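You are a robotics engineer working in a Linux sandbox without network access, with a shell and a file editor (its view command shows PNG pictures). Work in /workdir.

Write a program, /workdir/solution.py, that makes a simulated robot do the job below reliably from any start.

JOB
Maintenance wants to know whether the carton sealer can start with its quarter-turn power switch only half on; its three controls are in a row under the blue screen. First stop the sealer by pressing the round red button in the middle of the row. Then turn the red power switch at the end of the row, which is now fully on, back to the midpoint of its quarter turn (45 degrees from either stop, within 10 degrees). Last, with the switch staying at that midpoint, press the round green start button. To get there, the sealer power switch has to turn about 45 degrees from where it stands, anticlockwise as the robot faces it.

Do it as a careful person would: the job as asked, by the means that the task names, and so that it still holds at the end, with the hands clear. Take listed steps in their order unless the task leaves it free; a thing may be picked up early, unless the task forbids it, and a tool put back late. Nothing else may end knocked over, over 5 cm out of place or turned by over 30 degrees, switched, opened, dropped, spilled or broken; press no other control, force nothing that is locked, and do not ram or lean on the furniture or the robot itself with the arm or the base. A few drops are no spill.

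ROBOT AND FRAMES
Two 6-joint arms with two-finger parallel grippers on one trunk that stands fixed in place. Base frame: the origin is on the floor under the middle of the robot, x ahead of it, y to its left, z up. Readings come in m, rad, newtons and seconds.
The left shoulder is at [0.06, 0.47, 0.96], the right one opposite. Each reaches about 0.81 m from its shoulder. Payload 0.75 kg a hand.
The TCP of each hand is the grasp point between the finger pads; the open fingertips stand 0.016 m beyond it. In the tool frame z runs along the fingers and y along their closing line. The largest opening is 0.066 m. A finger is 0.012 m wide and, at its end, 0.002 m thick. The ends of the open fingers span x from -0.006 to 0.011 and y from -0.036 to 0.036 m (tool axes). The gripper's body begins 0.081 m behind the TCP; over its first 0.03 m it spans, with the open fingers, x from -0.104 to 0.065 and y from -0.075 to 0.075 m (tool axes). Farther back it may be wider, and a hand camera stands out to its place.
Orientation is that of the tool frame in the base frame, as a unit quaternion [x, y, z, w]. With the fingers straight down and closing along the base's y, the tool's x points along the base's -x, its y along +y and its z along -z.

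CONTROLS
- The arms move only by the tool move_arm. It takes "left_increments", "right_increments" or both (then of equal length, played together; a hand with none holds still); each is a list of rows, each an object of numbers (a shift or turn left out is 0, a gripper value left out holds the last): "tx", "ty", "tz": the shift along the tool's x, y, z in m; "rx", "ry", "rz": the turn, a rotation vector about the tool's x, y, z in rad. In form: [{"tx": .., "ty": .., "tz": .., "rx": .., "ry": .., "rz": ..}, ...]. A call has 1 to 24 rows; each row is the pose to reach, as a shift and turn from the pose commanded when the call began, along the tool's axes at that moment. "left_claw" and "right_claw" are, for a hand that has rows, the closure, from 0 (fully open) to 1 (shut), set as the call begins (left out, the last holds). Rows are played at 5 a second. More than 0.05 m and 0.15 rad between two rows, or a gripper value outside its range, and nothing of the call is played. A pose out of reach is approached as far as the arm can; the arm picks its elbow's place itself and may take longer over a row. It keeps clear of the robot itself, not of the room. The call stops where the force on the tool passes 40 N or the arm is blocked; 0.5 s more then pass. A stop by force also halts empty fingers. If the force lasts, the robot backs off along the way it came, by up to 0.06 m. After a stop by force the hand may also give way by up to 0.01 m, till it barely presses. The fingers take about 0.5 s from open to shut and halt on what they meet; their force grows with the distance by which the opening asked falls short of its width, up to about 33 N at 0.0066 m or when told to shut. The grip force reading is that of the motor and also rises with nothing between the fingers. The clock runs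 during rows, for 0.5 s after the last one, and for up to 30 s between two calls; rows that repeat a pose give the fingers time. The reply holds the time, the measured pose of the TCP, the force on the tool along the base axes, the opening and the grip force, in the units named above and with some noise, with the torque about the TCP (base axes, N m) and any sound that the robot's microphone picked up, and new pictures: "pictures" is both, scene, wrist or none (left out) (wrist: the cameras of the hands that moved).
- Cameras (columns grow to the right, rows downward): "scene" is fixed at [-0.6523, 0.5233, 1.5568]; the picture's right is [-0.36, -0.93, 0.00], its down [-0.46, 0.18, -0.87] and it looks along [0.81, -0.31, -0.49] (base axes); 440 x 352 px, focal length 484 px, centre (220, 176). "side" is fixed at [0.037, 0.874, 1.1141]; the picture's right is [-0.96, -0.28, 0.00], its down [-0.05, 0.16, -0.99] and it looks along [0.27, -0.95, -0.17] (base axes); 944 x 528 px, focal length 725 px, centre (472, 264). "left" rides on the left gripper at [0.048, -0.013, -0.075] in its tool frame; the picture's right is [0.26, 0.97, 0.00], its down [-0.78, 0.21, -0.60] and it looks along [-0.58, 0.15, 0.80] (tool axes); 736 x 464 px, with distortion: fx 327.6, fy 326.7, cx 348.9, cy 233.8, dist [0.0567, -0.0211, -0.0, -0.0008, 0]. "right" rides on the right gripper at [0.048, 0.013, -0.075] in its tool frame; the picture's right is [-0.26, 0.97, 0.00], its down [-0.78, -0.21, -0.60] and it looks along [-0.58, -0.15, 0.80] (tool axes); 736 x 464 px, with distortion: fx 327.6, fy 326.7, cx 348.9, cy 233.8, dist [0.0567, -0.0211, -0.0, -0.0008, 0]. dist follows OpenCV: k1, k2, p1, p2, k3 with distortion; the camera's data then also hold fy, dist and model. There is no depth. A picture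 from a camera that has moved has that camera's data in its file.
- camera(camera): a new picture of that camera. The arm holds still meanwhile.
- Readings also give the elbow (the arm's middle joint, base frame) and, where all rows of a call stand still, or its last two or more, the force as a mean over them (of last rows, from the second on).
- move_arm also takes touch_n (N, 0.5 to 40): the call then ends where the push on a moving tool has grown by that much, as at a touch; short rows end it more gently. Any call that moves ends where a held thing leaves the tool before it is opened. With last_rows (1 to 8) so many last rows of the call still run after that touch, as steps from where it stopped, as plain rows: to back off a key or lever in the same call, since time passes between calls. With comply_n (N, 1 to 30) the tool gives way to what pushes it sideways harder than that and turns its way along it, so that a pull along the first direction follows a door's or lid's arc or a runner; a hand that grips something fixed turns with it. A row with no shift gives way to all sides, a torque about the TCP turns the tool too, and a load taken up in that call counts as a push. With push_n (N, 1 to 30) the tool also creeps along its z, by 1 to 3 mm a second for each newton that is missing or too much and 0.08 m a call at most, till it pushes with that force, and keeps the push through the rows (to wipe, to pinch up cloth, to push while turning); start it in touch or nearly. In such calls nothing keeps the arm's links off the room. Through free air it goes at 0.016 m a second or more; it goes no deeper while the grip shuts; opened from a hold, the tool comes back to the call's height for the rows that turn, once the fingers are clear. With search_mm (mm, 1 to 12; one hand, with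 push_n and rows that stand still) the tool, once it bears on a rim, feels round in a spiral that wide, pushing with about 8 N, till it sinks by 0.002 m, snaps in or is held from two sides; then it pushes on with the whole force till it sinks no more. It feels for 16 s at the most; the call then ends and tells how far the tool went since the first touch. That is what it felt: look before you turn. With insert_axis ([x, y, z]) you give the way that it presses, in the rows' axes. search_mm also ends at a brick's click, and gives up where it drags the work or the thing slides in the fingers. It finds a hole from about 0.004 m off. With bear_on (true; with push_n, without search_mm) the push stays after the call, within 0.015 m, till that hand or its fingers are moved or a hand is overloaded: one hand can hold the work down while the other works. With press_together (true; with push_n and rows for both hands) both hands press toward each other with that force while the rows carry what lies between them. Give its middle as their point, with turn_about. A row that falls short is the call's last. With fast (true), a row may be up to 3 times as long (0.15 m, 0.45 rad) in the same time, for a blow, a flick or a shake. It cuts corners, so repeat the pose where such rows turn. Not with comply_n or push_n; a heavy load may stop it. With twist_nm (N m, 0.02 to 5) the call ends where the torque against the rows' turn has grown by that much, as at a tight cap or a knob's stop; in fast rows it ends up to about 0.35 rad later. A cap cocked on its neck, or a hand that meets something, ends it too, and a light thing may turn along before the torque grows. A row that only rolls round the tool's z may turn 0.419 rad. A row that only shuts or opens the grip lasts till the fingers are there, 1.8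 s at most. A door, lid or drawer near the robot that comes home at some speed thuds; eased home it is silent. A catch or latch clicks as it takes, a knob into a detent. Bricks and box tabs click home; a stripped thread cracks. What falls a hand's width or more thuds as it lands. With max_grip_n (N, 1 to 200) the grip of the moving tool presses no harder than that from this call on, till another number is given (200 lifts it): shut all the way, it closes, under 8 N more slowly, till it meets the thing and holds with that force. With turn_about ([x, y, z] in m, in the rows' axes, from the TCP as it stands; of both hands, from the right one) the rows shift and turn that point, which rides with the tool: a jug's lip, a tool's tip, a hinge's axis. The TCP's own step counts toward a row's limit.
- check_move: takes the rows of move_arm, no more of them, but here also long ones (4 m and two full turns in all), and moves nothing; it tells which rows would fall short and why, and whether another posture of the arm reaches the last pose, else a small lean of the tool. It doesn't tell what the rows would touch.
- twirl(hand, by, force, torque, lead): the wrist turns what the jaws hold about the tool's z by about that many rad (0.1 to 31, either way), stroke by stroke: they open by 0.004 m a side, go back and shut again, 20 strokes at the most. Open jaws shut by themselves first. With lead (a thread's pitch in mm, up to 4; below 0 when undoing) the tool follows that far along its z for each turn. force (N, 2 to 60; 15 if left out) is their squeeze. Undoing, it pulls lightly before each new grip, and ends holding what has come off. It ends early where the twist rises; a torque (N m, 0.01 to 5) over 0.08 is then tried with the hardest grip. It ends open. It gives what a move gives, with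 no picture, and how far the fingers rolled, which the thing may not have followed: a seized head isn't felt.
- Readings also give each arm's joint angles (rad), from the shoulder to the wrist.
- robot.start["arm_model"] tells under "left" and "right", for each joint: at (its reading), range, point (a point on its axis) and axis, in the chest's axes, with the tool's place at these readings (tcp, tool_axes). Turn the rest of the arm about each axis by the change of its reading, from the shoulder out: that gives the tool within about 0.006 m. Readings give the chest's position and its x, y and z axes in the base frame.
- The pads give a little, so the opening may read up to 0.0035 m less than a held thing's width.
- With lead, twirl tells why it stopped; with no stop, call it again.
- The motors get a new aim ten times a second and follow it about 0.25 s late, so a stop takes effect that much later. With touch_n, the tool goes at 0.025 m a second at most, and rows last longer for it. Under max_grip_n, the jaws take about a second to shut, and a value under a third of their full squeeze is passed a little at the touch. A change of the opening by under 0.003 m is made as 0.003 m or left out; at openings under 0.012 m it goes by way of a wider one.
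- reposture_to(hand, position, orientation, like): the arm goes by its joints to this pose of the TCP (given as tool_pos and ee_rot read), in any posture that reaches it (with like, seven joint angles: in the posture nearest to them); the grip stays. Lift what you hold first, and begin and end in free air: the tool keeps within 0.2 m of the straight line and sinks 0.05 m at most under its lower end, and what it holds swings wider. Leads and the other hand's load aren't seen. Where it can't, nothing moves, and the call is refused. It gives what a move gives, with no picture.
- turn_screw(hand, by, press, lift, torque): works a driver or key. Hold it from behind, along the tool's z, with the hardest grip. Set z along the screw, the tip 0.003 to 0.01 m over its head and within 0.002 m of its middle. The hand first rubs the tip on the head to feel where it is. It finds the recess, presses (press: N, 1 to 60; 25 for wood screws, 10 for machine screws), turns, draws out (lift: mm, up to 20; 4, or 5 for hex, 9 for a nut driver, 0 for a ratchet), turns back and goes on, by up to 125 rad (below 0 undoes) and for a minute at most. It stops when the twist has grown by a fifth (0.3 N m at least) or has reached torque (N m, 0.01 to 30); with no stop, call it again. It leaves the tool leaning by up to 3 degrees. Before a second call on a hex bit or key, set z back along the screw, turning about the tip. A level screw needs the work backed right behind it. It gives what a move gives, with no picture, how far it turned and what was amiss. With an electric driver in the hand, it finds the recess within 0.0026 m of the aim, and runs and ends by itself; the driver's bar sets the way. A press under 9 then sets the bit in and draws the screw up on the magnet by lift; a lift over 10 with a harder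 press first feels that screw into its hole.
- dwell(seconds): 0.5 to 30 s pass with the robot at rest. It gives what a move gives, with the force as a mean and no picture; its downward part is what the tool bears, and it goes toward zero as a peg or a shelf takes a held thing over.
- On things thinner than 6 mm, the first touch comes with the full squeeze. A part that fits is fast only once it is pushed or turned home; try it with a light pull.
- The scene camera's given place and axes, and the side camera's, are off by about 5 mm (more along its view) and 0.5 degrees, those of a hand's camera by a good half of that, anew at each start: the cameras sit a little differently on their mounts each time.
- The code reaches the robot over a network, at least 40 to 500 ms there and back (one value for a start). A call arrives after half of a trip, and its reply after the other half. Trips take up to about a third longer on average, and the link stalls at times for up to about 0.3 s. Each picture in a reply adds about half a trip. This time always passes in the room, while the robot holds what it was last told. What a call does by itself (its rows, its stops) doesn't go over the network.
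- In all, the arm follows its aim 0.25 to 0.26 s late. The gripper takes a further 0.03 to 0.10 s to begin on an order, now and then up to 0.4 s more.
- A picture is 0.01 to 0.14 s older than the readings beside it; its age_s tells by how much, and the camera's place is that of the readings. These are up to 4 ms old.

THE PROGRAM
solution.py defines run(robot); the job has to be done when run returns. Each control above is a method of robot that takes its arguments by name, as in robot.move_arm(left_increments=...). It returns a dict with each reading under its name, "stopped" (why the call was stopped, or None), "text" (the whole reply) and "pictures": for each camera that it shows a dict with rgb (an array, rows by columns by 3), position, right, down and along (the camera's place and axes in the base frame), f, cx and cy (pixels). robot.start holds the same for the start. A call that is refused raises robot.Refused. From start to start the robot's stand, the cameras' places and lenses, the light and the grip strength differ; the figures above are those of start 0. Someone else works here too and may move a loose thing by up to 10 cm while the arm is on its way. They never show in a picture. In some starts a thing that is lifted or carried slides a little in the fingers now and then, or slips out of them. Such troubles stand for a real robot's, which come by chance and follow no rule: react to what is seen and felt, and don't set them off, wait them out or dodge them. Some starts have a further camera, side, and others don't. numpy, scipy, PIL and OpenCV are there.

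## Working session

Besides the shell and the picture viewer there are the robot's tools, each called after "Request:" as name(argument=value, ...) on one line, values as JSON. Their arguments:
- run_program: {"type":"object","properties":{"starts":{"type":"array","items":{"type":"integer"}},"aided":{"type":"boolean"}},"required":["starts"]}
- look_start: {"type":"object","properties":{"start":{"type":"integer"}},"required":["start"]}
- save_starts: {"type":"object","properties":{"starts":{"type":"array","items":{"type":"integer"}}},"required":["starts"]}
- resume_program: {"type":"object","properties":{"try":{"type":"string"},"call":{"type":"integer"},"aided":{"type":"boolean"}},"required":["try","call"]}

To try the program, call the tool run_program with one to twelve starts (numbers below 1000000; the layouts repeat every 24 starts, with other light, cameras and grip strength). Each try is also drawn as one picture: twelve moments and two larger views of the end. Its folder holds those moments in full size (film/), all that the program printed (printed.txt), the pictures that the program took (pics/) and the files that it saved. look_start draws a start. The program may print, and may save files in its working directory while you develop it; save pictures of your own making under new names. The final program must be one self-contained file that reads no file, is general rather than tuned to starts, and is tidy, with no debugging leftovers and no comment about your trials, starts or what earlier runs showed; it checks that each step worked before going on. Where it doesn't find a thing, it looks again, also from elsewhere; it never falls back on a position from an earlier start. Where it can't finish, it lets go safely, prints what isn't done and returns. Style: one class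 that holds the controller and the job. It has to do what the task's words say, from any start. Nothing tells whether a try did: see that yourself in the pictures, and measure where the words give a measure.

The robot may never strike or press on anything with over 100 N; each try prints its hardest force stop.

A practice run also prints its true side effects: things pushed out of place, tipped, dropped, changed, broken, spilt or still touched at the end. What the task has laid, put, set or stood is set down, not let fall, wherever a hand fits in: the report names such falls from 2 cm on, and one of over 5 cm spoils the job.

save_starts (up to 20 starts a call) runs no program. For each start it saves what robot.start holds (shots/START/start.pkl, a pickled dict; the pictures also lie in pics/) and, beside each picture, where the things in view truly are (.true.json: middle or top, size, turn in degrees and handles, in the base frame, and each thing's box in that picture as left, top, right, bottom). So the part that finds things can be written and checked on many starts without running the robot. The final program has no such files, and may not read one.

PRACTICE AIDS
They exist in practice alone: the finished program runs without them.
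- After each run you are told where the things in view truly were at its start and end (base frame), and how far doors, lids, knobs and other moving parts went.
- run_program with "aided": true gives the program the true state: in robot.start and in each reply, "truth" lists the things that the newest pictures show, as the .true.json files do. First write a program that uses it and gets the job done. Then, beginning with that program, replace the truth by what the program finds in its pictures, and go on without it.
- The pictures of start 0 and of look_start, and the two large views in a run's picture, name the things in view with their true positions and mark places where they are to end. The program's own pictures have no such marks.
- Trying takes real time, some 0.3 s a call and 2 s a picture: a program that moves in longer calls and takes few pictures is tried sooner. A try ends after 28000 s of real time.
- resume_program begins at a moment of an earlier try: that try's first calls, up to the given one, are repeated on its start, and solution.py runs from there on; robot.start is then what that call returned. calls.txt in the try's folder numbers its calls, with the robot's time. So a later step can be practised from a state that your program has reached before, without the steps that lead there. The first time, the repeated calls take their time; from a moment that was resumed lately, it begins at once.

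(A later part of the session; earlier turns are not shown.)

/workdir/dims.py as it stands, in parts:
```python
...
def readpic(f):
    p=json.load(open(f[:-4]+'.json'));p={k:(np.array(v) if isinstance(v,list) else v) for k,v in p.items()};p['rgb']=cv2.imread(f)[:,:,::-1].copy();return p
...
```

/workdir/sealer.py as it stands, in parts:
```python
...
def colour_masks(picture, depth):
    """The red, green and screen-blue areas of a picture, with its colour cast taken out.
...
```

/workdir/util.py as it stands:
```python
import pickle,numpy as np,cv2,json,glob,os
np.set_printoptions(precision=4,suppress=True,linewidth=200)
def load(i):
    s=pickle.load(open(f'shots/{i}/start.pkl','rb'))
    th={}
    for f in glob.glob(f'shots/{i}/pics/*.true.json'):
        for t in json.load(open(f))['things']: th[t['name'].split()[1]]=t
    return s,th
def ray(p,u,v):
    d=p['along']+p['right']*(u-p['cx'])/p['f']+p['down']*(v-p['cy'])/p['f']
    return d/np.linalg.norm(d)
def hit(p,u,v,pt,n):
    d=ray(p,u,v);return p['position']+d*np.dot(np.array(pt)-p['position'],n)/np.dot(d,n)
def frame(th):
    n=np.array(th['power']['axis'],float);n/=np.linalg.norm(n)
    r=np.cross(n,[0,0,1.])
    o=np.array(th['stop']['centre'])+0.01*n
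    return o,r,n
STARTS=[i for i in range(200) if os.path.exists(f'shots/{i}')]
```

```bash
cd /workdir && cat runs/009_start4/printed.txt | cut -c1-200 | head -50; echo; cat runs/009_start2/printed.txt | cut -c1-200 | sed 's/off \[.*ang/ang/' | head -150
```

```text
swing right [ 73.5  28.   14.7   0.1 116.   51.7]
   reached [ 0.1  1.3  2.5  0.3 -1.1  0.3] t=4.9
panel [319.9 314.6 887.5] [-100.     0.4    0. ] left -1
swing left [100.4  -4.8 160.8 107.5 -75.8 -24.5]
   reached [-0.2 -0.1 -0.5  0.   0.7  0. ] t=16.9
   look t=16.9 tip [-0.  16.  79.5] pitch 23.6 yaw -2.3 roll 2.7 off [ 8.   3.3 -8.3] skew [-1.9  3.  -1.1] ang 7.4 0.54 0.65 0.24 0.58 0.03 F [ 1.9 -3.8  6.8] gap 66.1 
  shift [-5.7 -0.7  9.9] [-2.  -3.6  2.1] -> tip [-6.5 17.6 68.6] F [-1.1  9.8  4.5]   
   look t=18.8 tip [-5.6 16.7 65.1] pitch 20.5 yaw 2.1 roll -2.0 off [11.6  1.9 -9. ] skew [-1.2  3.4  0.4] ang 7.4 0.65 1.00 0.59 0.00 0.21 F [-1.1  9.8  4.5] gap 66.1 
  shift [-1.4 -4.8 -3.3] [ 2.  -0.5 -1.4] -> tip [ 1.3 18.7 66.6] F [ 0.9 -1.5 -2.8]   
   look t=20.6 tip [ 0.9 18.8 66.6] pitch 20.1 yaw 0.4 roll -0.4 off [11.6  2.2 -8.8] skew [-1.1  3.7  0.3] ang 7.4 0.66 1.00 0.65 0.25 0.17 F [ 0.9 -1.5 -2.8] gap 66.1 
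  shift [ 7.8  0.6 40.5] [ 0.3 -0.1 -0.3] -> tip [ 3.8  3.7 30.5] F [-2.1 -3.2  8.5]   
   look t=22.7 tip [ 2.3  3.7 29.3] pitch 19.0 yaw -0.6 roll 0.8 off [12.8  3.6 -8.9] skew [-0.8  3.5  0.4] ang 7.4 0.35 0.97 0.32 0.00 0.15 F [-2.1 -3.2  8.5] gap 66.1 
  shift [3.4 2.1 0.3] [-0.6  1.   0.7] -> tip [-1.2 -1.5 30.1] F [-2.1  3.9  4.4]   
   look t=24.5 tip [-1.2 -1.5 30. ] pitch 20.1 yaw 0.2 roll -1.0 off [12.9  3.5 -9. ] skew [-0.5  3.2  0.3] ang 7.4 0.08 0.82 0.26 0.00 0.15 F [-2.1  3.9  4.4] gap 66.1 
  jaws 1.0 gap 0.0 F [-0.3 -0.6 -0.1] 
  shift [-4.8 -1.4  8.5] [ 0.4 -0.2 -1. ] -> tip [-2.8 -1.8 20.3] F [-2.   5.5 -2.9]   
  shift [-0.6  0.   1.9] [0. 0. 0.] -> tip [-2.9 -1.8 18.5] F [-3.2  4.9 -2.7]   
  shift [-0.6  0.   1.9] [0. 0. 0.] -> tip [-2.8 -1.7 17.2] F [-3.8  5.2 -2.9]   
  shift [-0.6  0.   1.9] [0. 0. 0.] -> tip [-2.7 -1.2 14.5] F [-5.7  8.   3.9]   
  shift [-0.6  0.   1.9] [0. 0. 0.] -> tip [-2.3 -1.4 13. ] F [-6.9 10.3  5. ]   
  shift [-0.6  0.   1.9] [0. 0. 0.] -> tip [-2.6 -1.4 11.5] F [-8.8  9.4  4.4]  CLICK ['heard: click']
  shift [-0.6  0.   1.9] [0. 0. 0.] -> tip [-2.6 -1.4 10.4] F [-19.8   9.9   7.5]   
  shift [  5.8  -0.1 -19.1] [-0. -0.  0.] -> tip [ 1.8 -1.9 27.6] F [ 3.3 -6.3 -3.8]   
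  shift [ -1.4   4.3 -37.8] [-0.1 -0.1  0.2] -> tip [-3.3  8.9 62.5] F [  0.3 -10.  -10.7]   
  jaws 0.0 gap 65.8 F [ 1.2 -7.5 -5.5] 
The stop button clicked.
swing left [ 94.5  11.9 139.2 101.9 -77.3 -30.2]
   reached [ 0.3 -0.1  0.7  0.3  0.3  0.5] t=45.1
   look t=45.1 tip [107.2  13.9  64.3] pitch 20.9 yaw -0.6 roll 1.0 off [12.1  0.2 -8.6] skew [-1.5  3.7  0. ] ang 0.9 0.37 0.79 0.97 0.89 0.36 F [ 0.3 10.6  5. ] gap 65.8 
  shift [-2.1 -0.   1.4] [-0.5 -0.9  0.9] -> tip [107.4  14.7  62.2] F [-0.6 11.   5.8]   
   look t=46.8 tip [107.6  14.8  62.2] pitch 20.1 yaw -0.1 roll -0.1 off [12.1 -0.  -8.5] skew [-1.5  3.7 -0. ] ang 1.2 0.28 0.79 0.96 0.86 0.33 F [-0.6 11.   5.8] gap 65.8 
   look t=46.8 tip [107.6  14.8  62.2] pitch 20.1 yaw -0.1 roll -0.1 off [12.1  0.  -8.6] skew [-1.5  3.7 -0. ] ang 1.1 0.28 0.78 0.99 0.84 0.33 F [-0.6 11.   5.8] gap 65.8 
  shift [ 0.8  0.6 26.6] [ 0.3 -0.1 -1.2] -> tip [107.9   8.7  35.8] F [-1.9  4.4  6.4]   
   look t=49.3 tip [107.9   8.5  35.5] pitch 19.8 yaw 0.4 roll 1.0 off [12.5 -0.1 -8.7] skew [-1.6  3.8  0.6] ang 1.9 0.00 0.78 0.97 0.85 0.32 F [-1.9  4.4  6.4] gap 65.8 
  shift [ 4.2  0.9 27.2] [0.8 0.2 0.1] -> tip [107.9  -2.3  10.7] F [-1.6 -0.1  5. ]   
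   look t=51.6 tip [107.1  -2.6  10.7] pitch 19.5 yaw -0.1 roll 1.2 off [12.5  0.6 -9.1] skew [-1.6  3.4  0.9] ang 2.8 0.00 0.36 0.86 0.79 0.12 F [-1.6 -0.1  5. ] gap 65.8 
  jaws 1.0 gap 39.8 F [-1.7  1.7  5.8] 
   look t=53.7 tip [106.8  -3.6  10. ] pitch 19.3 yaw 0.0 roll 1.2 off [12.9  0.6 -9.3] skew [-1.7  3.2  1. ] ang 2.7 0.00 0.43 0.75 0.85 0.12 F [-1.7  1.7  5.8] gap 39.8 
  shift [0.3 1.2 0.1] [  5.3   0.1 -15.1] -> tip [109.   -3.3  10. ] F [-3.9 -6.5  0.9]   
   look t=56.0 tip [108.   -3.6  10. ] pitch 18.0 yaw -4.9 roll 16.8 off [12.9  1.6 -9.7] skew [-2.4  3.2  1.1] ang 17.4 0.00 0.19 0.74 0.95 0.07 F [-3.9 -6.5  0.9] gap 39.8 
  shift [0.2 1.2 0. ] [  5.1   0.2 -15.2] -> tip [110.5  -2.9  10.4] F [ 0.2 -5.1  3.4]   
   look t=58.3 tip [109.1  -3.2  10.2] pitch 16.1 yaw -10.0 roll 33.0 off [ 13.2   2.9 -10. ] skew [-2.3  3.2  1.6] ang 32.9 0.00 0.13 0.92 0.93 0.03 F [ 0.2 -5.1  3.4] gap 39.8 
  shift [ 0.1  0.9 -0. ] [  4.3   0.2 -12.5] -> tip [111.   -2.5  10.8] F [-3.  -3.3  8. ]   
   look t=60.7 tip [109.8  -2.8   9.9] pitch 13.8 yaw -13.6 roll 46.8 off [ 14.    4.  -10.2] skew [-2.2  3.3  2.1] ang 46.3 0.00 0.00 0.88 0.92 0.01 F [-3.  -3.3  8. ] gap 39.8 
  jaws 0.0 gap 65.8 F [-0.4 -3.3  2.6] 
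  shift [  6.3  -0.9 -19. ] [-0. -0.  0.] -> tip [107.8  -4.3  28.4] F [ 2.5 -6.3 -0.4]   
  shift [ -0.8  -2.7 -35.5] [0.3 0.2 0. ] -> tip [100.1  -0.3  61.8] F [  0.6  -9.9 -14. ]   
   look t=66.1 tip [100.3   0.3  63.8] pitch 16.2 yaw -13.8 roll 43.7 off [12.3  3.9 -8.9] skew [0.1 5.  0.9] ang 45.9 0.33 0.91 0.99 0.95 0.09 F [  0.6  -9.9 -14. ] gap 65.8 
The switch stands 44.7 degrees back from fully on.
swing left [ 87.2 -55.4 173.1 115.7 -73.4 -67.1]

swing right [ 85.9   1.9  63.3   0.  112.3  58.3]
   reached [-0.3  2.  -0.2  0.  -0.1  0.1] t=2.9
panel [484.8 -31.  885.3] [-70.2  71.3   0. ] left -1
swing left [ 53.2  25.7 117.8  11.9 -39.   -7.3]
   reached [-0.   0.2 -0.2  0.2  0.7 -0.2] t=10.3
   look t=10.3 tip [-3.5 14.  91.9] pitch 16.5 yaw -1.6 roll 0.7 ang 0.3 0.42 0.99 1.00 0.89 0.36 F [ 2.9 -2.3  7.4] gap 65.9 
  shift [-6.  -4.  21.8] [-1.5 -1.5  0.2] -> tip [-0.9 10.9 74. ] F [-6.2 10.9  5.9]   
   look t=12.3 tip [-0.3 11.2 74. ] pitch 15.7 yaw 0.2 roll -0.1 ang 0.5 0.42 0.95 0.93 0.84 0.27 F [-6.2 10.9  5.9] gap 65.9 
  shift [-4.  -0.3  3.9] [ 0.2 -0.7 -0.1] -> tip [ 2.1 12.7 69. ] F [-7.9  9.1  7.1]   
   look t=14.1 tip [ 2.3 12.7 69. ] pitch 15.0 yaw -0.6 roll -0.1 ang 0.9 0.31 0.99 0.98 0.86 0.27 F [-7.9  9.1  7.1] gap 65.9 
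  shift [ 2.9  1.5 40.9] [-0.6 -0.  -0.3] -> tip [ 0.3  1.8 30. ] F [-7.6 11.1  5.8]   
   look t=16.4 tip [ 1.2  1.8 30.3] pitch 14.8 yaw 0.4 roll -0.3 ang 0.9 0.20 0.92 0.52 0.00 0.19 F [-7.6 11.1  5.8] gap 65.9 
  jaws 1.0 gap 0.0 F [-6.6  7.6  4.6] 
  shift [-0.8 -0.9 10.2] [0.8 0.3 0.1] -> tip [ 0.6 -0.5 19.7] F [-10.1  11.3   4.2]   
  shift [-0.5 -0.   1.9] [0. 0. 0.] -> tip [ 1.   0.2 18.4] F [-10.3  12.6   5.2]   
  shift [-0.5 -0.   1.9] [0. 0. 0.] -> tip [ 0.8  0.  16.2] F [-10.9  15.2   5.5]   
  shift [-0.5 -0.   1.9] [0. 0. 0.] -> tip [ 1.   0.1 13.9] F [-13.3  17.1   5.8]  CLICK ['heard: click']
  shift [-0.5 -0.   1.9] [0. 0. 0.] -> tip [ 1.  -0.1 13.4] F [-20.8  27.2   8.8]   
  shift [  4.9   0.4 -19.4] [0. 0. 0.] -> tip [ -1.6 -20.1  30.9] F [  9.4 -10.9  -7.5]   
  shift [-17.9  -1.3 -42.9] [ 0.1 -1.6 -0.4] -> tip [ 0.5  6.8 67.7] F [  8.5 -12.6  -9.3]   
  jaws 0.0 gap 65.9 F [ 7.2 -9.8 -8.8] 
The stop button clicked.
swing left [ 68.1  34.1 103.6  38.6 -39.3 -26. ]
   reached [-0.2  0.3  1.   0.   0.6  0.2] t=34.7
   look t=34.7 tip [104.6   1.5  68.9] pitch 16.8 yaw 0.5 roll 0.3 ang 3.9 0.36 0.56 0.90 0.91 0.44 F [-3.5 10.5  4.8] gap 65.9 
  shift [-11.   -2.3   2.4] [ 0.5 -1.8  0.5] -> tip [107.9  11.8  63.5] F [-2.7  9.5  4.4]   
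   look t=36.4 tip [108.2  11.2  63. ] pitch 14.5 yaw 0.1 roll -0.2 ang 1.5 0.11 0.73 0.99 0.98 0.46 F [-2.7  9.5  4.4] gap 65.9 
   look t=36.4 tip [108.3  11.4  63. ] pitch 14.6 yaw 0.2 roll -0.2 ang 2.0 0.11 0.75 0.97 0.91 0.46 F [-2.7  9.5  4.4] gap 65.9 
  shift [ 0.2  1.3 26.5] [ 0.7  0.4 -2.2] -> tip [109.    9.5  36.9] F [-6.1 13.   4.9]   
   look t=39.0 tip [109.3   9.2  37.3] pitch 14.2 yaw -0.5 roll 2.1 ang 2.0 0.01 0.67 1.00 0.15 0.36 F [-6.1 13.   4.9] gap 65.9 
  shift [3.9 2.5 0.9] [0.1 0.8 0.1] -> tip [107.1   6.9  36.1] F [-3.8  7.3  3.4]   
   look t=40.7 tip [106.6   6.4  36. ] pitch 14.5 yaw -0.8 roll 2.1 ang 1.8 0.04 0.51 0.94 0.95 0.34 F [-3.8  7.3  3.4] gap 65.9 
  shift [ 2.3 -0.5 27.1] [-0.3  0.5  0. ] -> tip [107.4  -4.4  12.1] F [-7.5 14.   5. ]   
   look t=43.0 tip [108.   -4.6  12.4] pitch 14.9 yaw -0.5 roll 2.3 ang 3.6 0.00 0.15 0.81 0.75 0.23 F [-7.5 14.   5. ] gap 65.9 
  shift [-2.7  0.8  1.5] [0.  0.1 0.2] -> tip [106.9  -4.7  10.3] F [-6.7 12.5  4.2]   
   look t=44.9 tip [106.7  -4.5  10.1] pitch 15.3 yaw -0.5 roll 2.0 ang 2.9 0.00 0.15 0.84 0.82 0.23 F [-6.7 12.5  4.2] gap 65.9 
  jaws 1.0 gap 39.8 F [-8.3 11.3  4.2] 
   look t=47.1 tip [107.6  -4.5   9.4] pitch 15.2 yaw -0.5 roll 2.1 ang 3.1 0.00 0.29 0.80 0.89 0.19 F [-8.3 11.3  4.2] gap 39.8 
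  shift [-0.   0.7  0. ] [  4.2   0.  -15.4] -> tip [109.4  -4.2   8.1] F [-9.   6.4  3.9]   
   look t=49.6 tip [109.1  -4.1   8.8] pitch 14.6 yaw -4.8 roll 17.9 ang 3.1 0.00 0.17 0.69 0.12 0.11 F [-9.   6.4  3.9] gap 39.8 
  jaws 0.0 gap 65.9 F [-2.   2.6 -0.1] 
  shift [  5.    0.2 -19.4] [0. 0. 0.] -> tip [105.  -25.3  29.6] F [  7.8 -15.1  -9. ]   
  shift [-17.3  -8.9 -40.1] [ 0.8 -1.9 -0.4] -> tip [106.3   4.9  62.5] F [  7.1 -14.5  -9.6]   
   look t=55.4 tip [105.9   5.8  64.9] pitch 16.4 yaw -4.9 roll 17.8 ang 21.5 0.05 0.10 0.88 0.86 0.49 F [  7.1 -14.5  -9.6] gap 65.9 
The switch stands 19.5 degrees back from fully on.
swing left [ 64.4  34.6 105.5  21.8 -40.3   7.1]
   reached [ 0.2  0.1 -0.   0.2  0.5 -0.6] t=57.9
   look t=57.9 tip [103.5   6.8  61.9] pitch 13.5 yaw -5.9 roll 21.1 ang 20.5 0.16 0.00 0.92 0.91 0.45 F [ 0.  -4.6  5.5] gap 65.9 
  shift [-3.9 -0.7 -2.4] [-0.4  0.3 -0.6] -> tip [101.3   1.1  64.3] F [ 3.8 -6.2 -2.7]   
   look t=59.6 tip [100.3   2.6  68.9] pitch 16.7 yaw -6.5 roll 20.9 ang 21.5 0.46 0.04 0.72 0.78 0.27 F [ 3.8 -6.2 -2.7] gap 65.9 
  shift [-7.4 -5.1  3.4] [ 0.3 -2.9 -0.6] -> tip [99.7 12.7 66.5] F [-3.5  8.8  4.5]   
   look t=61.3 tip [99.7 10.2 59.8] pitch 11.0 yaw -6.6 roll 20.8 ang 16.9 0.04 0.07 0.94 0.85 0.31 F [-3.5  8.8  4.5] gap 65.9 
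  shift [ 0.3 -3.5 -3.4] [-2.   2.3 -1.3] -> tip [101.9  -2.3  64. ] F [-2.8  4.  -6. ]   
   look t=63.1 tip [101.6   1.   73.8] pitch 19.0 yaw -5.3 roll 21.1 ang 20.2 0.15 0.17 0.64 0.79 0.26 F [-2.8  4.  -6. ] gap 65.9 
  shift [-9.9 -4.7  7.3] [ 2.2 -4.6  0.2] -> tip [106.3  28.   63.3] F [-4.6  9.1  6.5]   
   look t=65.1 tip [108.3  24.7  54. ] pitch 8.5 yaw -4.0 roll 23.7 ang 17.1 0.00 0.13 0.99 1.00 0.39 F [-4.6  9.1  6.5] gap 65.9 
  shift [10.1 10.3 -7.3] [-0.7  5.7  2.1] -> tip [102.4  -3.8  61.9] F [  4.8 -10.9  -7.6]   
   look t=67.1 tip [101.4  -1.6  65.8] pitch 17.1 yaw -5.3 roll 20.7 ang 21.8 0.43 0.03 0.91 0.85 0.28 F [  4.8 -10.9  -7.6] gap 65.9 
  shift [-10.9  -5.2  -0.9] [ 1.5 -2.8 -0.5] -> tip [102.4   6.4  64.5] F [  5.6 -13.4  -8.3]   
   look t=68.8 tip [102.6   5.9  63.2] pitch 14.2 yaw -5.8 roll 21.4 ang 21.3 0.24 0.03 0.93 0.94 0.38 F [  5.6 -13.4  -8.3] gap 65.9 
  shift [-4.6 -1.9 -1.3] [-0.  -0.3 -0.2] -> tip [102.4   9.7  63.3] F [  6.7 -14.6  -8.6]   
   look t=70.6 tip [102.4   8.2  61.3] pitch 12.4 yaw -5.9 roll 21.4 ang 17.7 0.10 0.00 0.98 0.93 0.31 F [  6.7 -14.6  -8.6] gap 65.9 
  shift [-1.3 -2.4 24.4] [-1.8  1.4  3.4] -> tip [106.3  26.8  37.9] F [-6.2 13.5  4.5]   
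   look t=72.5 tip [106.5  27.3  38.3] pitch 12.9 yaw -4.6 roll 18.6 ang 17.4 0.00 0.34 1.00 0.85 0.48 F [-6.2 13.5  4.5] gap 65.9 
  shift [20.1  7.7  5.7] [-0.4  1.3  0.8] -> tip [105.3   1.7  37.6] F [-6.6 10.6  7.3]   
   look t=74.5 tip [105.7   1.6  37.4] pitch 14.0 yaw -4.6 roll 17.9 ang 18.9 0.11 0.00 0.90 0.93 0.43 F [-6.6 10.6  7.3] gap 65.9 
  shift [-3.  -0.8 -0.7] [-0.   0.2  0.2] -> tip [104.6  -0.2  37.3] F [-5.3 10.3  1.1]   
   look t=76.3 tip [104.4  -0.2  37.2] pitch 14.4 yaw -4.5 roll 17.3 ang 18.8 0.13 0.00 0.92 0.93 0.42 F [-5.3 10.3  1.1] gap 65.9 
  shift [-4.2 -2.4 -1.3] [ 0.2 -0.  -0.4] -> tip [104.1  -3.7  37.9] F [-2.2  5.6 -4.6]   
   look t=78.0 tip [104.2  -3.8  37.3] pitch 15.3 yaw -4.4 roll 17.4 ang 18.7 0.17 0.00 0.87 0.97 0.41 F [-2.2  5.6 -4.6] gap 65.9 
  shift [-7.2 -3.5 -2.3] [ 0.6 -0.9 -0.1] -> tip [105.7  -2.6  36.8] F [ 6.  -8.3 -8.2]   
   look t=79.8 tip [105.7  -2.8  37.2] pitch 15.1 yaw -4.7 roll 17.6 ang 18.7 0.14 0.00 0.87 0.92 0.41 F [ 6.  -8.3 -8.2] gap 65.9 
  shift [-6.7 -1.9 -2.2] [ 0.2 -0.8 -0. ] -> tip [105.8   5.3  36.5] F [  8.1 -14.8  -8.5]   
   look t=81.6 tip [105.7   5.4  36.6] pitch 14.2 yaw -4.8 roll 17.8 ang 18.3 0.12 0.25 0.93 0.93 0.43 F [  8.1 -14.8  -8.5] gap 65.9 
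  shift [ 1.1 -0.  27.4] [-0.2  0.   0. ] -> tip [109.9  21.2  11.1] F [-8.3 13.7  4. ]   
   look t=83.9 tip [109.9  21.2  11.6] pitch 12.3 yaw -4.9 roll 18.3 ang 17.0 0.00 0.13 0.95 0.82 0.38 F [-8.3 13.7  4. ] gap 65.9 
  shift [20.3  8.9  6. ] [-0.8  1.8  0.4] -> tip [108.4  -3.6  10. ] F [-7.  11.3  4.7]   
   look t=86.3 tip [108.5  -3.5  10.5] pitch 14.6 yaw -4.6 roll 17.7 ang 17.0 0.00 0.11 0.83 0.11 0.28 F [-7.  11.3  4.7] gap 65.9 
  jaws 1.0 gap 39.8 F [-6.5 14.2  5.5] 
   look t=88.4 tip [108.7  -2.9  10.1] pitch 14.6 yaw -4.6 roll 17.3 ang 17.0 0.00 0.13 0.78 0.11 0.13 F [-6.5 14.2  5.5] gap 39.8 
  jaws 0.0 gap 65.9 F [ 1.5 -3.5 -0.5] 
  shift [  4.9   0.3 -19.4] [0. 0. 0.] -> tip [104.7 -27.   30.1] F [  9.2 -15.2  -9.5]   
  shift [-19.9  -9.6 -41.3] [ 0.6 -1.9  0.1] -> tip [107.9   9.4  63.3] F [  7.2 -14.5 -10.7]   
   look t=94.5 tip [107.4   9.5  62.6] pitch 14.3 yaw -4.3 roll 17.3 ang 17.7 0.00 0.10 1.00 0.99 0.51 F [  7.2 -14.5 -10.7] gap 65.9 
The switch stands 15.7 degrees back from fully on.
swing left [ 65.   33.4 105.5  25.7 -37.6   0.3]
   reached [ 0.1  0.5 -0.1 -0.1 -0.1  0.2] t=97.2
   look t=97.2 tip [104.1   7.   63.6] pitch 14.5 yaw -4.9 roll 17.6 ang 18.1 0.00 0.11 0.98 0.94 0.50 F [-0.3 -3.1  4.1] gap 65.9 
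  shift [-4.2 -0.6 -0.9] [-0.1 -0.3 -0.1] -> tip [102.7   4.1  65. ] F [ 2.9 -5.4  1.7]   
   look t=98.9 tip [102.8   4.1  65.1] pitch 15.0 yaw -4.7 roll 17.8 ang 18.4 0.00 0.04 0.94 0.91 0.51 F [ 2.9 -5.4  1.7] gap 65.9 
  shift [-6.7 -2.6 -0.2] [ 0.2 -0.7  0.2] -> tip [101.7   2.6  65.5] F [-0.3 -0.6 -1.9]   
   look t=100.6 tip [101.8   2.6  65.1] pitch 15.3 yaw -4.3 roll 17.0 ang 18.1 0.00 0.00 0.94 0.91 0.50 F [-0.3 -0.6 -1.9] gap 65.9 
  shift [-7.9 -3.8 -0.6] [ 0.6 -0.9 -0.6] -> tip [104.    3.8  64.6] F [-0.4 -3.1 -8.3]   
   look t=102.4 tip [103.9   3.6  64.9] pitch 15.0 yaw -4.9 roll 17.7 ang 18.0 0.00 0.00 0.98 0.95 0.50 F [-0.4 -3.1 -8.3] gap 65.9 
  shift [-7.5 -1.7 -0.6] [ 0.  -0.7 -0. ] -> tip [102.5   6.2  64. ] F [ 0.2 -1.7 -7.9]   
   look t=104.3 tip [102.6   6.5  64.2] pitch 14.7 yaw -4.6 roll 17.5 ang 17.8 0.00 0.09 1.00 0.97 0.51 F [ 0.2 -1.7 -7.9] gap 65.9 
  shift [-4.3 -2.1 -0.4] [ 0.2 -0.4 -0.1] -> tip [103.   11.8  62.9] F [ -1.1   1.1 -10.5]   
   look t=106.0 tip [102.9  11.6  63. ] pitch 14.6 yaw -4.4 roll 17.4 ang 17.8 0.00 0.12 1.00 0.96 0.51 F [ -1.1   1.1 -10.5] gap 65.9 
  shift [ 0.9 -0.7 26.6] [ 0.4 -0.3 -0.3] -> tip [107.3  30.8  36. ] F [-7.2 12.2  5.3]   
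   look t=107.9 tip [107.4  31.1  36.1] pitch 12.2 yaw -5.0 roll 18.8 ang 17.5 0.00 0.51 1.00 0.88 0.48 F [-7.2 12.2  5.3] gap 65.9 
  shift [23.8  9.7  3.8] [-0.9  1.9  0.8] -> tip [106.    2.7  37.3] F [-6.2 10.6  6.5]   
   look t=109.9 tip [105.9   2.8  37.4] pitch 14.1 yaw -5.0 roll 17.7 ang 19.7 0.09 0.04 0.86 0.94 0.42 F [-6.2 10.6  6.5] gap 65.9 
  shift [-1.3 -0.4 27.6] [-0.4  0.  -0.2] -> tip [107.4  -0.1  10.3] F [-8.2 13.7  4.5]   
   look t=112.3 tip [107.6  -0.4  10.8] pitch 13.9 yaw -4.6 roll 17.9 ang 21.1 0.00 0.16 0.77 0.77 0.30 F [-8.2 13.7  4.5] gap 65.9 
  jaws 1.0 gap 39.8 F [-9.8 13.5  7.1] 
   look t=114.5 tip [107.7  -1.5  10. ] pitch 13.8 yaw -4.9 roll 18.2 ang 21.1 0.00 0.11 0.71 0.78 0.12 F [-9.8 13.5  7.1] gap 39.8 
  shift [0.2 1.5 0.1] [  4.   -0.1 -15.5] -> tip [108.7  -1.2   9.3] F [-7.4  8.3  7.9]   
   look t=116.9 tip [109.1  -0.9   9.7] pitch 12.7 yaw -8.1 roll 33.5 ang 37.1 0.00 0.18 0.72 0.78 0.06 F [-7.4  8.3  7.9] gap 39.8 
  shift [-0.1  0.9 -0. ] [ 2.6  0.1 -9.6] -> tip [109.4  -0.5   9.7] F [-3.2  2.1  6.4]   
   look t=119.0 tip [109.2  -0.8   9.9] pitch 11.1 yaw -10.3 roll 43.7 ang 47.2 0.00 0.05 0.76 0.72 0.04 F [-3.2  2.1  6.4] gap 39.8 
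  jaws 0.0 gap 65.9 F [ 0.2 -0.9 -0.8] 
  shift [  4.7   0.1 -19.4] [-0.  0. -0.] -> tip [107.5 -22.7  31.7] F [  7.7 -13.8 -10.3]   
  shift [-14.6 -15.1 -37.8] [ 1.  -1.1 -0.3] -> tip [101.    6.3  62.7] F [  7.8 -13.   -9.1]   
   look t=125.2 tip [100.9   6.6  62.5] pitch 11.5 yaw -9.9 roll 43.9 ang 42.5 0.00 0.51 0.96 1.00 0.20 F [  7.8 -13.   -9.1] gap 65.9 
The switch stands 40.5 degrees back from fully on.
swing left [ 37.9  29.7 112.  -10.7 -38.3   6. ]
   reached [0.3 2.5 0.9 0.6 0.5 0.1] t=130.1
   look t=130.1 tip [-102.2  -15.3   78.6] pitch 21.2 yaw -0.2 roll 0.5 ang 42.5 0.82 0.57 0.00 0.00 0.15 F [-1.1  0.1 -8.7] gap 65.9 
  shift [-29.3   0.6  -0.1] [-0.1 -6.2  0.5] -> tip [-102.8   15.2   68.7] F [-0.9  0.3 -9.1]   
   look t=132.0 tip [-104.1   12.3   64.1] pitch 12.8 yaw -1.8 roll -0.4 ang 42.5 0.77 0.94 0.00 0.00 0.18 F [-0.9  0.3 -9.1] gap 65.9 
  shift [-1.6 -1.4 -5.1] [-1.7  2.2 -0.9] -> tip [-106.1   20.3   65.8] F [ 11.7  -8.  -11.3]   
   look t=133.8 tip [-106.    20.3   65.9] pitch 13.5 yaw 0.1 roll -0.1 ang 42.5 0.76 0.69 0.00 0.00 0.16 F [ 11.7  -8.  -11.3] gap 65.9 
  shift [ 6.2 -2.9 -1.9] [ 0.1  1.5 -0. ] -> tip [-103.3   14.8   69.2] F [10.9 -8.3 -9.9]   
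   look t=135.6 tip [-102.5   17.1   71.5] pitch 16.9 yaw 1.2 roll 0.1 ang 42.5 0.81 0.89 0.00 0.00 0.17 F [10.9 -8.3 -9.9] gap 65.9 
  shift [2.8 0.7 2.9] [ 1.2 -1.8  0.4] -> tip [-101.    24.4   70.3] F [-4.7  2.5  2.5]   
   look t=137.3 tip [-102.1   22.    67.9] pitch 12.8 yaw -1.4 roll -0.6 ang 42.5 0.75 0.71 0.00 0.00 0.23 F [-4.7  2.5  2.5] gap 65.9 
  shift [7.3 0.5 0.5] [-1.3  2.2 -0.9] -> tip [-104.4   15.9   68.8] F [-6.4  7.3  0.2]   
   look t=139.1 tip [-103.2   18.    70.9] pitch 16.4 yaw 1.2 roll 0.1 ang 42.5 0.84 0.83 0.00 0.00 0.17 F [-6.4  7.3  0.2] gap 65.9 
  shift [3.6 0.  2.5] [ 1.1 -1.4  0.4] -> tip [-100.7   18.5   68.9] F [-8.8  6.   6.4]   
   look t=140.9 tip [-101.5   16.5   66.8] pitch 12.9 yaw -0.9 roll 0.1 ang 42.5 0.70 0.80 0.00 0.00 0.21 F [-8.8  6.   6.4] gap 65.9 
  shift [ 8.3  0.2 39.5] [-0.9  2.1 -0.1] -> tip [-105.9    1.1   30.3] F [-9.8  9.4  4.3]   
   look t=143.0 tip [-104.1    1.3   30.8] pitch 15.0 yaw 0.6 roll 0.1 ang 42.5 0.67 0.55 0.00 0.00 0.12 F [-9.8  9.4  4.3] gap 65.9 
  jaws 1.0 gap 0.0 F [-7.4  6.7  5.1] 
  shift [-1.  -0.6 10.5] [0.6 0.  0.1] -> tip [-102.9    0.3   20.9] F [-11.    9.3   5.3]   
  shift [-0.5 -0.1  1.9] [0. 0. 0.] -> tip [-103.     1.    18.6] F [-13.3  11.6   6.4]   
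  shift [-0.5 -0.1  1.9] [0. 0. 0.] -> tip [-103.3    1.5   17.2] F [-14.   12.1   6.1]   
  shift [-0.5 -0.1  1.9] [0. 0. 0.] -> tip [-103.1    1.2   15.1] F [-17.   14.4   4.7]  CLICK ['heard: click']
  shift [-0.5 -0.1  1.9] [0. 0. 0.] -> tip [-103.1    0.9   14.5] F [-28.8  24.2  10.2]   
  shift [  4.7   0.7 -19.4] [-0. -0. -0.] -> tip [-100.8  -19.9   32.3] F [ 11.6 -10.9  -9.3]   
  shift [-19.2   3.2 -42.6] [-0.4 -1.8  0.2] -> tip [-103.7    8.8   68.5] F [10.6 -8.8 -8.4]   
  jaws 0.0 gap 65.9 F [10.3 -8.  -8.3] 
The start button clicked.
swing left [ 68.5  34.5 103.5  39.1 -40.7 -26. ]
   reached [-0.1  1.5  0.9 -0.1  0.6  0.1] t=162.1
   look t=162.1 tip [106.1 -10.2  70.8] pitch 17.2 yaw 0.9 roll -0.4 ang 46.4 0.36 0.43 0.93 0.88 0.42 F [-0.6  5.1 -2.3] gap 65.9 
  shift [-22.7  -0.4   1. ] [ 0.8 -2.2 -0.1] -> tip [107.3   1.7  64.4] F [ -1.4  -0.1 -10.4]   
   look t=164.0 tip [107.3   1.8  64.2] pitch 15.6 yaw 0.8 roll -0.5 ang 46.1 0.32 0.73 0.93 0.84 0.44 F [ -1.4  -0.1 -10.4] gap 65.9 
  shift [-9.8  0.7 -1.7] [ 0.7 -0.6 -0.3] -> tip [107.   15.4  61.2] F [ 3.3 -9.  -9.8]   
   look t=165.8 tip [106.5  14.6  61.1] pitch 14.2 yaw -0.5 roll 0.0 ang 44.5 0.12 0.75 0.90 1.00 0.46 F [ 3.3 -9.  -9.8] gap 65.9 
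  shift [  1.5  -0.3 -41.6] [-0.4  0.8 -0.1] -> tip [106.2  25.4  99. ] F [  6.7 -14.1  -8.8]   
```

View /workdir/runs/009_start4/film.png

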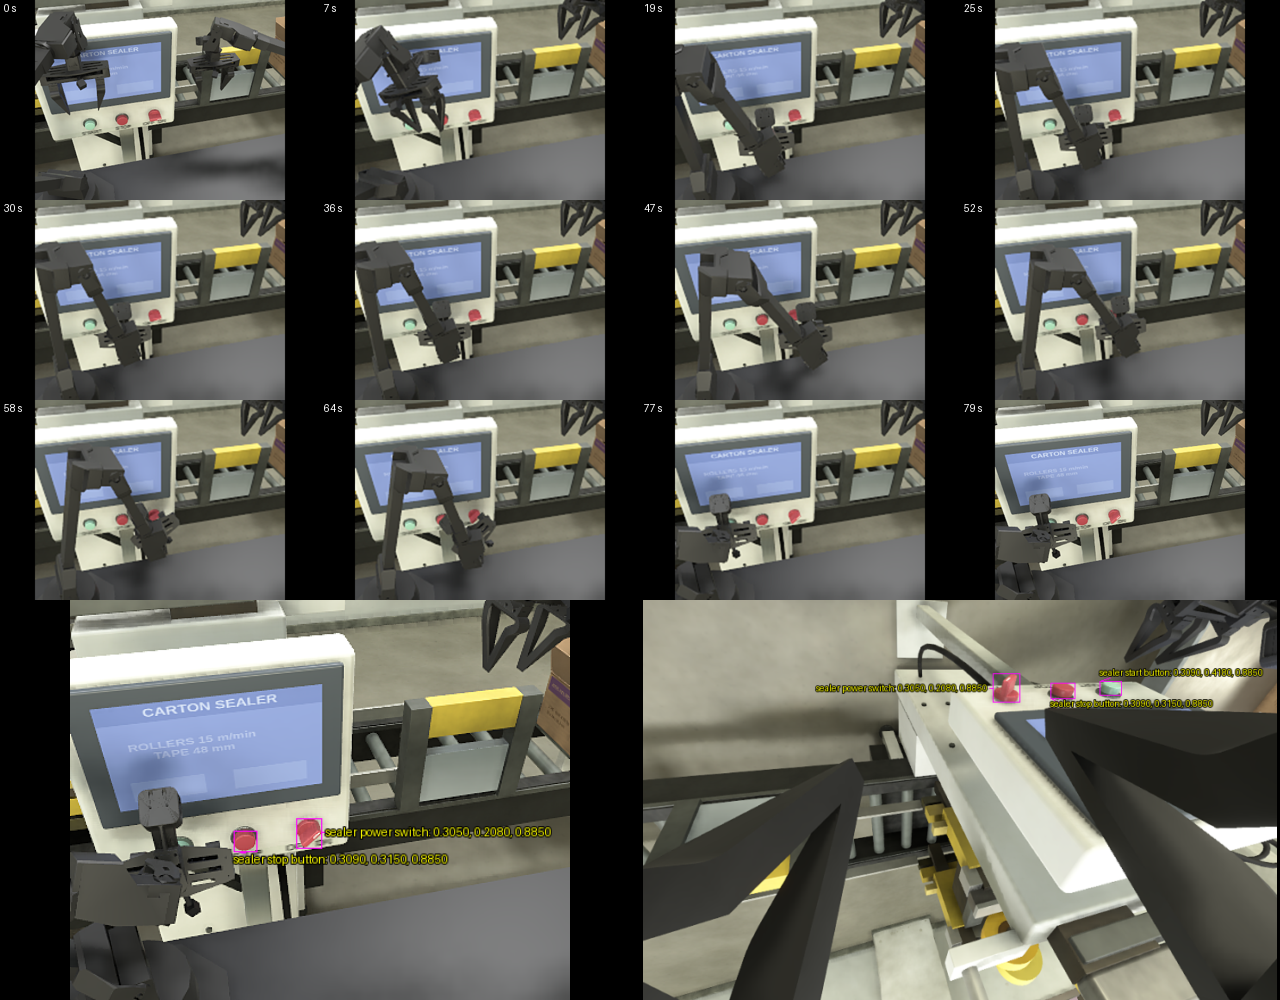

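```bash
cd /workdir && ls runs/009_start4/ runs/009_start4/pics | tr '\n' ' '; tail -8 runs/009_start4/calls.txt | cut -c1-400; echo; ls runs/009_start2/pics | grep png | tr '\n' ' '
```

```text
runs/009_start4/: calls.txt film film.png pics printed.txt solution.py  runs/009_start4/pics: 000_left.json 000_left.png 000_right.json 000_right.png 000_scene.json 000_scene.png 000_side.json 000_side.png 013_left.json 013_left.png 015_left.json 015_left.png 018_left.json 018_left.png 020_left.json 020_left.png 023_left.json 023_left.png 041_left.json 041_left.png 044_left.json 044_left.png 045_left.json 045_left.png 047_left.json 047_left.png 049_left.json 049_left.png 052_left.json 052_left.png 054_left.json 054_left.png 057_left.json 057_left.png 059_left.json 059_left.png 064_left.json 064_left.png 070_left.json 070_left.png 072_left.json 072_left.png 075_left.json 075_left.png 077_left.json 077_left.png 57 73.0 s reposture_to
58 73.3 s camera
59 74.8 s move_arm
60 75.1 s camera
61 76.6 s move_arm
62 76.9 s camera
63 78.4 s move_arm
64 78.7 s camera

000_left.png 000_right.png 000_scene.png 000_side.png 007_left.png 010_left.png 012_left.png 015_left.png 031_left.png 033_left.png 034_left.png 037_left.png 039_left.png 041_left.png 044_left.png 046_left.png 048_left.png 054_left.png 056_left.png 058_left.png 061_left.png 063_left.png 065_left.png 068_left.png 070_left.png 072_left.png 075_left.png 077_left.png 079_left.png 082_left.png 084_left.png 086_left.png 089_left.png 091_left.png 093_left.png 098_left.png 101_left.png 103_left.png 105_left.png 108_left.png 110_left.png 112_left.png 115_left.png 117_left.png 119_left.png 122_left.png 124_left.png 126_left.png 131_left.png 136_left.png 138_left.png 140_left.png 142_left.png 145_left.png 147_left.png 149_left.png 152_left.png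 167_left.png 169_left.png 171_left.png 174_left.png 
```

```bash
cd /workdir && cat > t_look.py <<'E'
import sys,glob,cv2,numpy as np,sealer as S
from dims import readpic
def show(p,depth=1.):
    im=p['rgb'][:,:,::-1].copy();m=S.colour_masks(p,depth)
    for k,c in (('red',(0,255,255)),('green',(255,0,255)),('blue',(0,255,0))):
        cs,_=cv2.findContours(m[k],cv2.RETR_LIST,cv2.CHAIN_APPROX_NONE);cv2.drawContours(im,cs,-1,c,1)
    return im
if __name__=='__main__':
    ims=[]
    for a in sys.argv[1:]:
        d,k=a.split(':');f=glob.glob(f'runs/{d}/pics/{int(k):03d}_*.png')[0];im=cv2.resize(show(readpic(f)),(660,416),interpolation=cv2.INTER_AREA);cv2.putText(im,a,(5,20),0,.6,(0,255,255),2);ims.append(im)
    while len(ims)%3: ims.append(ims[0]*0)
    cv2.imwrite('z.png',np.vstack([np.hstack(ims[i:i+3]) for i in range(0,len(ims),3)]))
E
python3 t_look.py 009_start4:13 009_start4:70 009_start4:41 009_start2:37 009_start2:48 009_start2:63 009_start2:65 009_start2:136 009_start2:138
```

```text
(no output)
```

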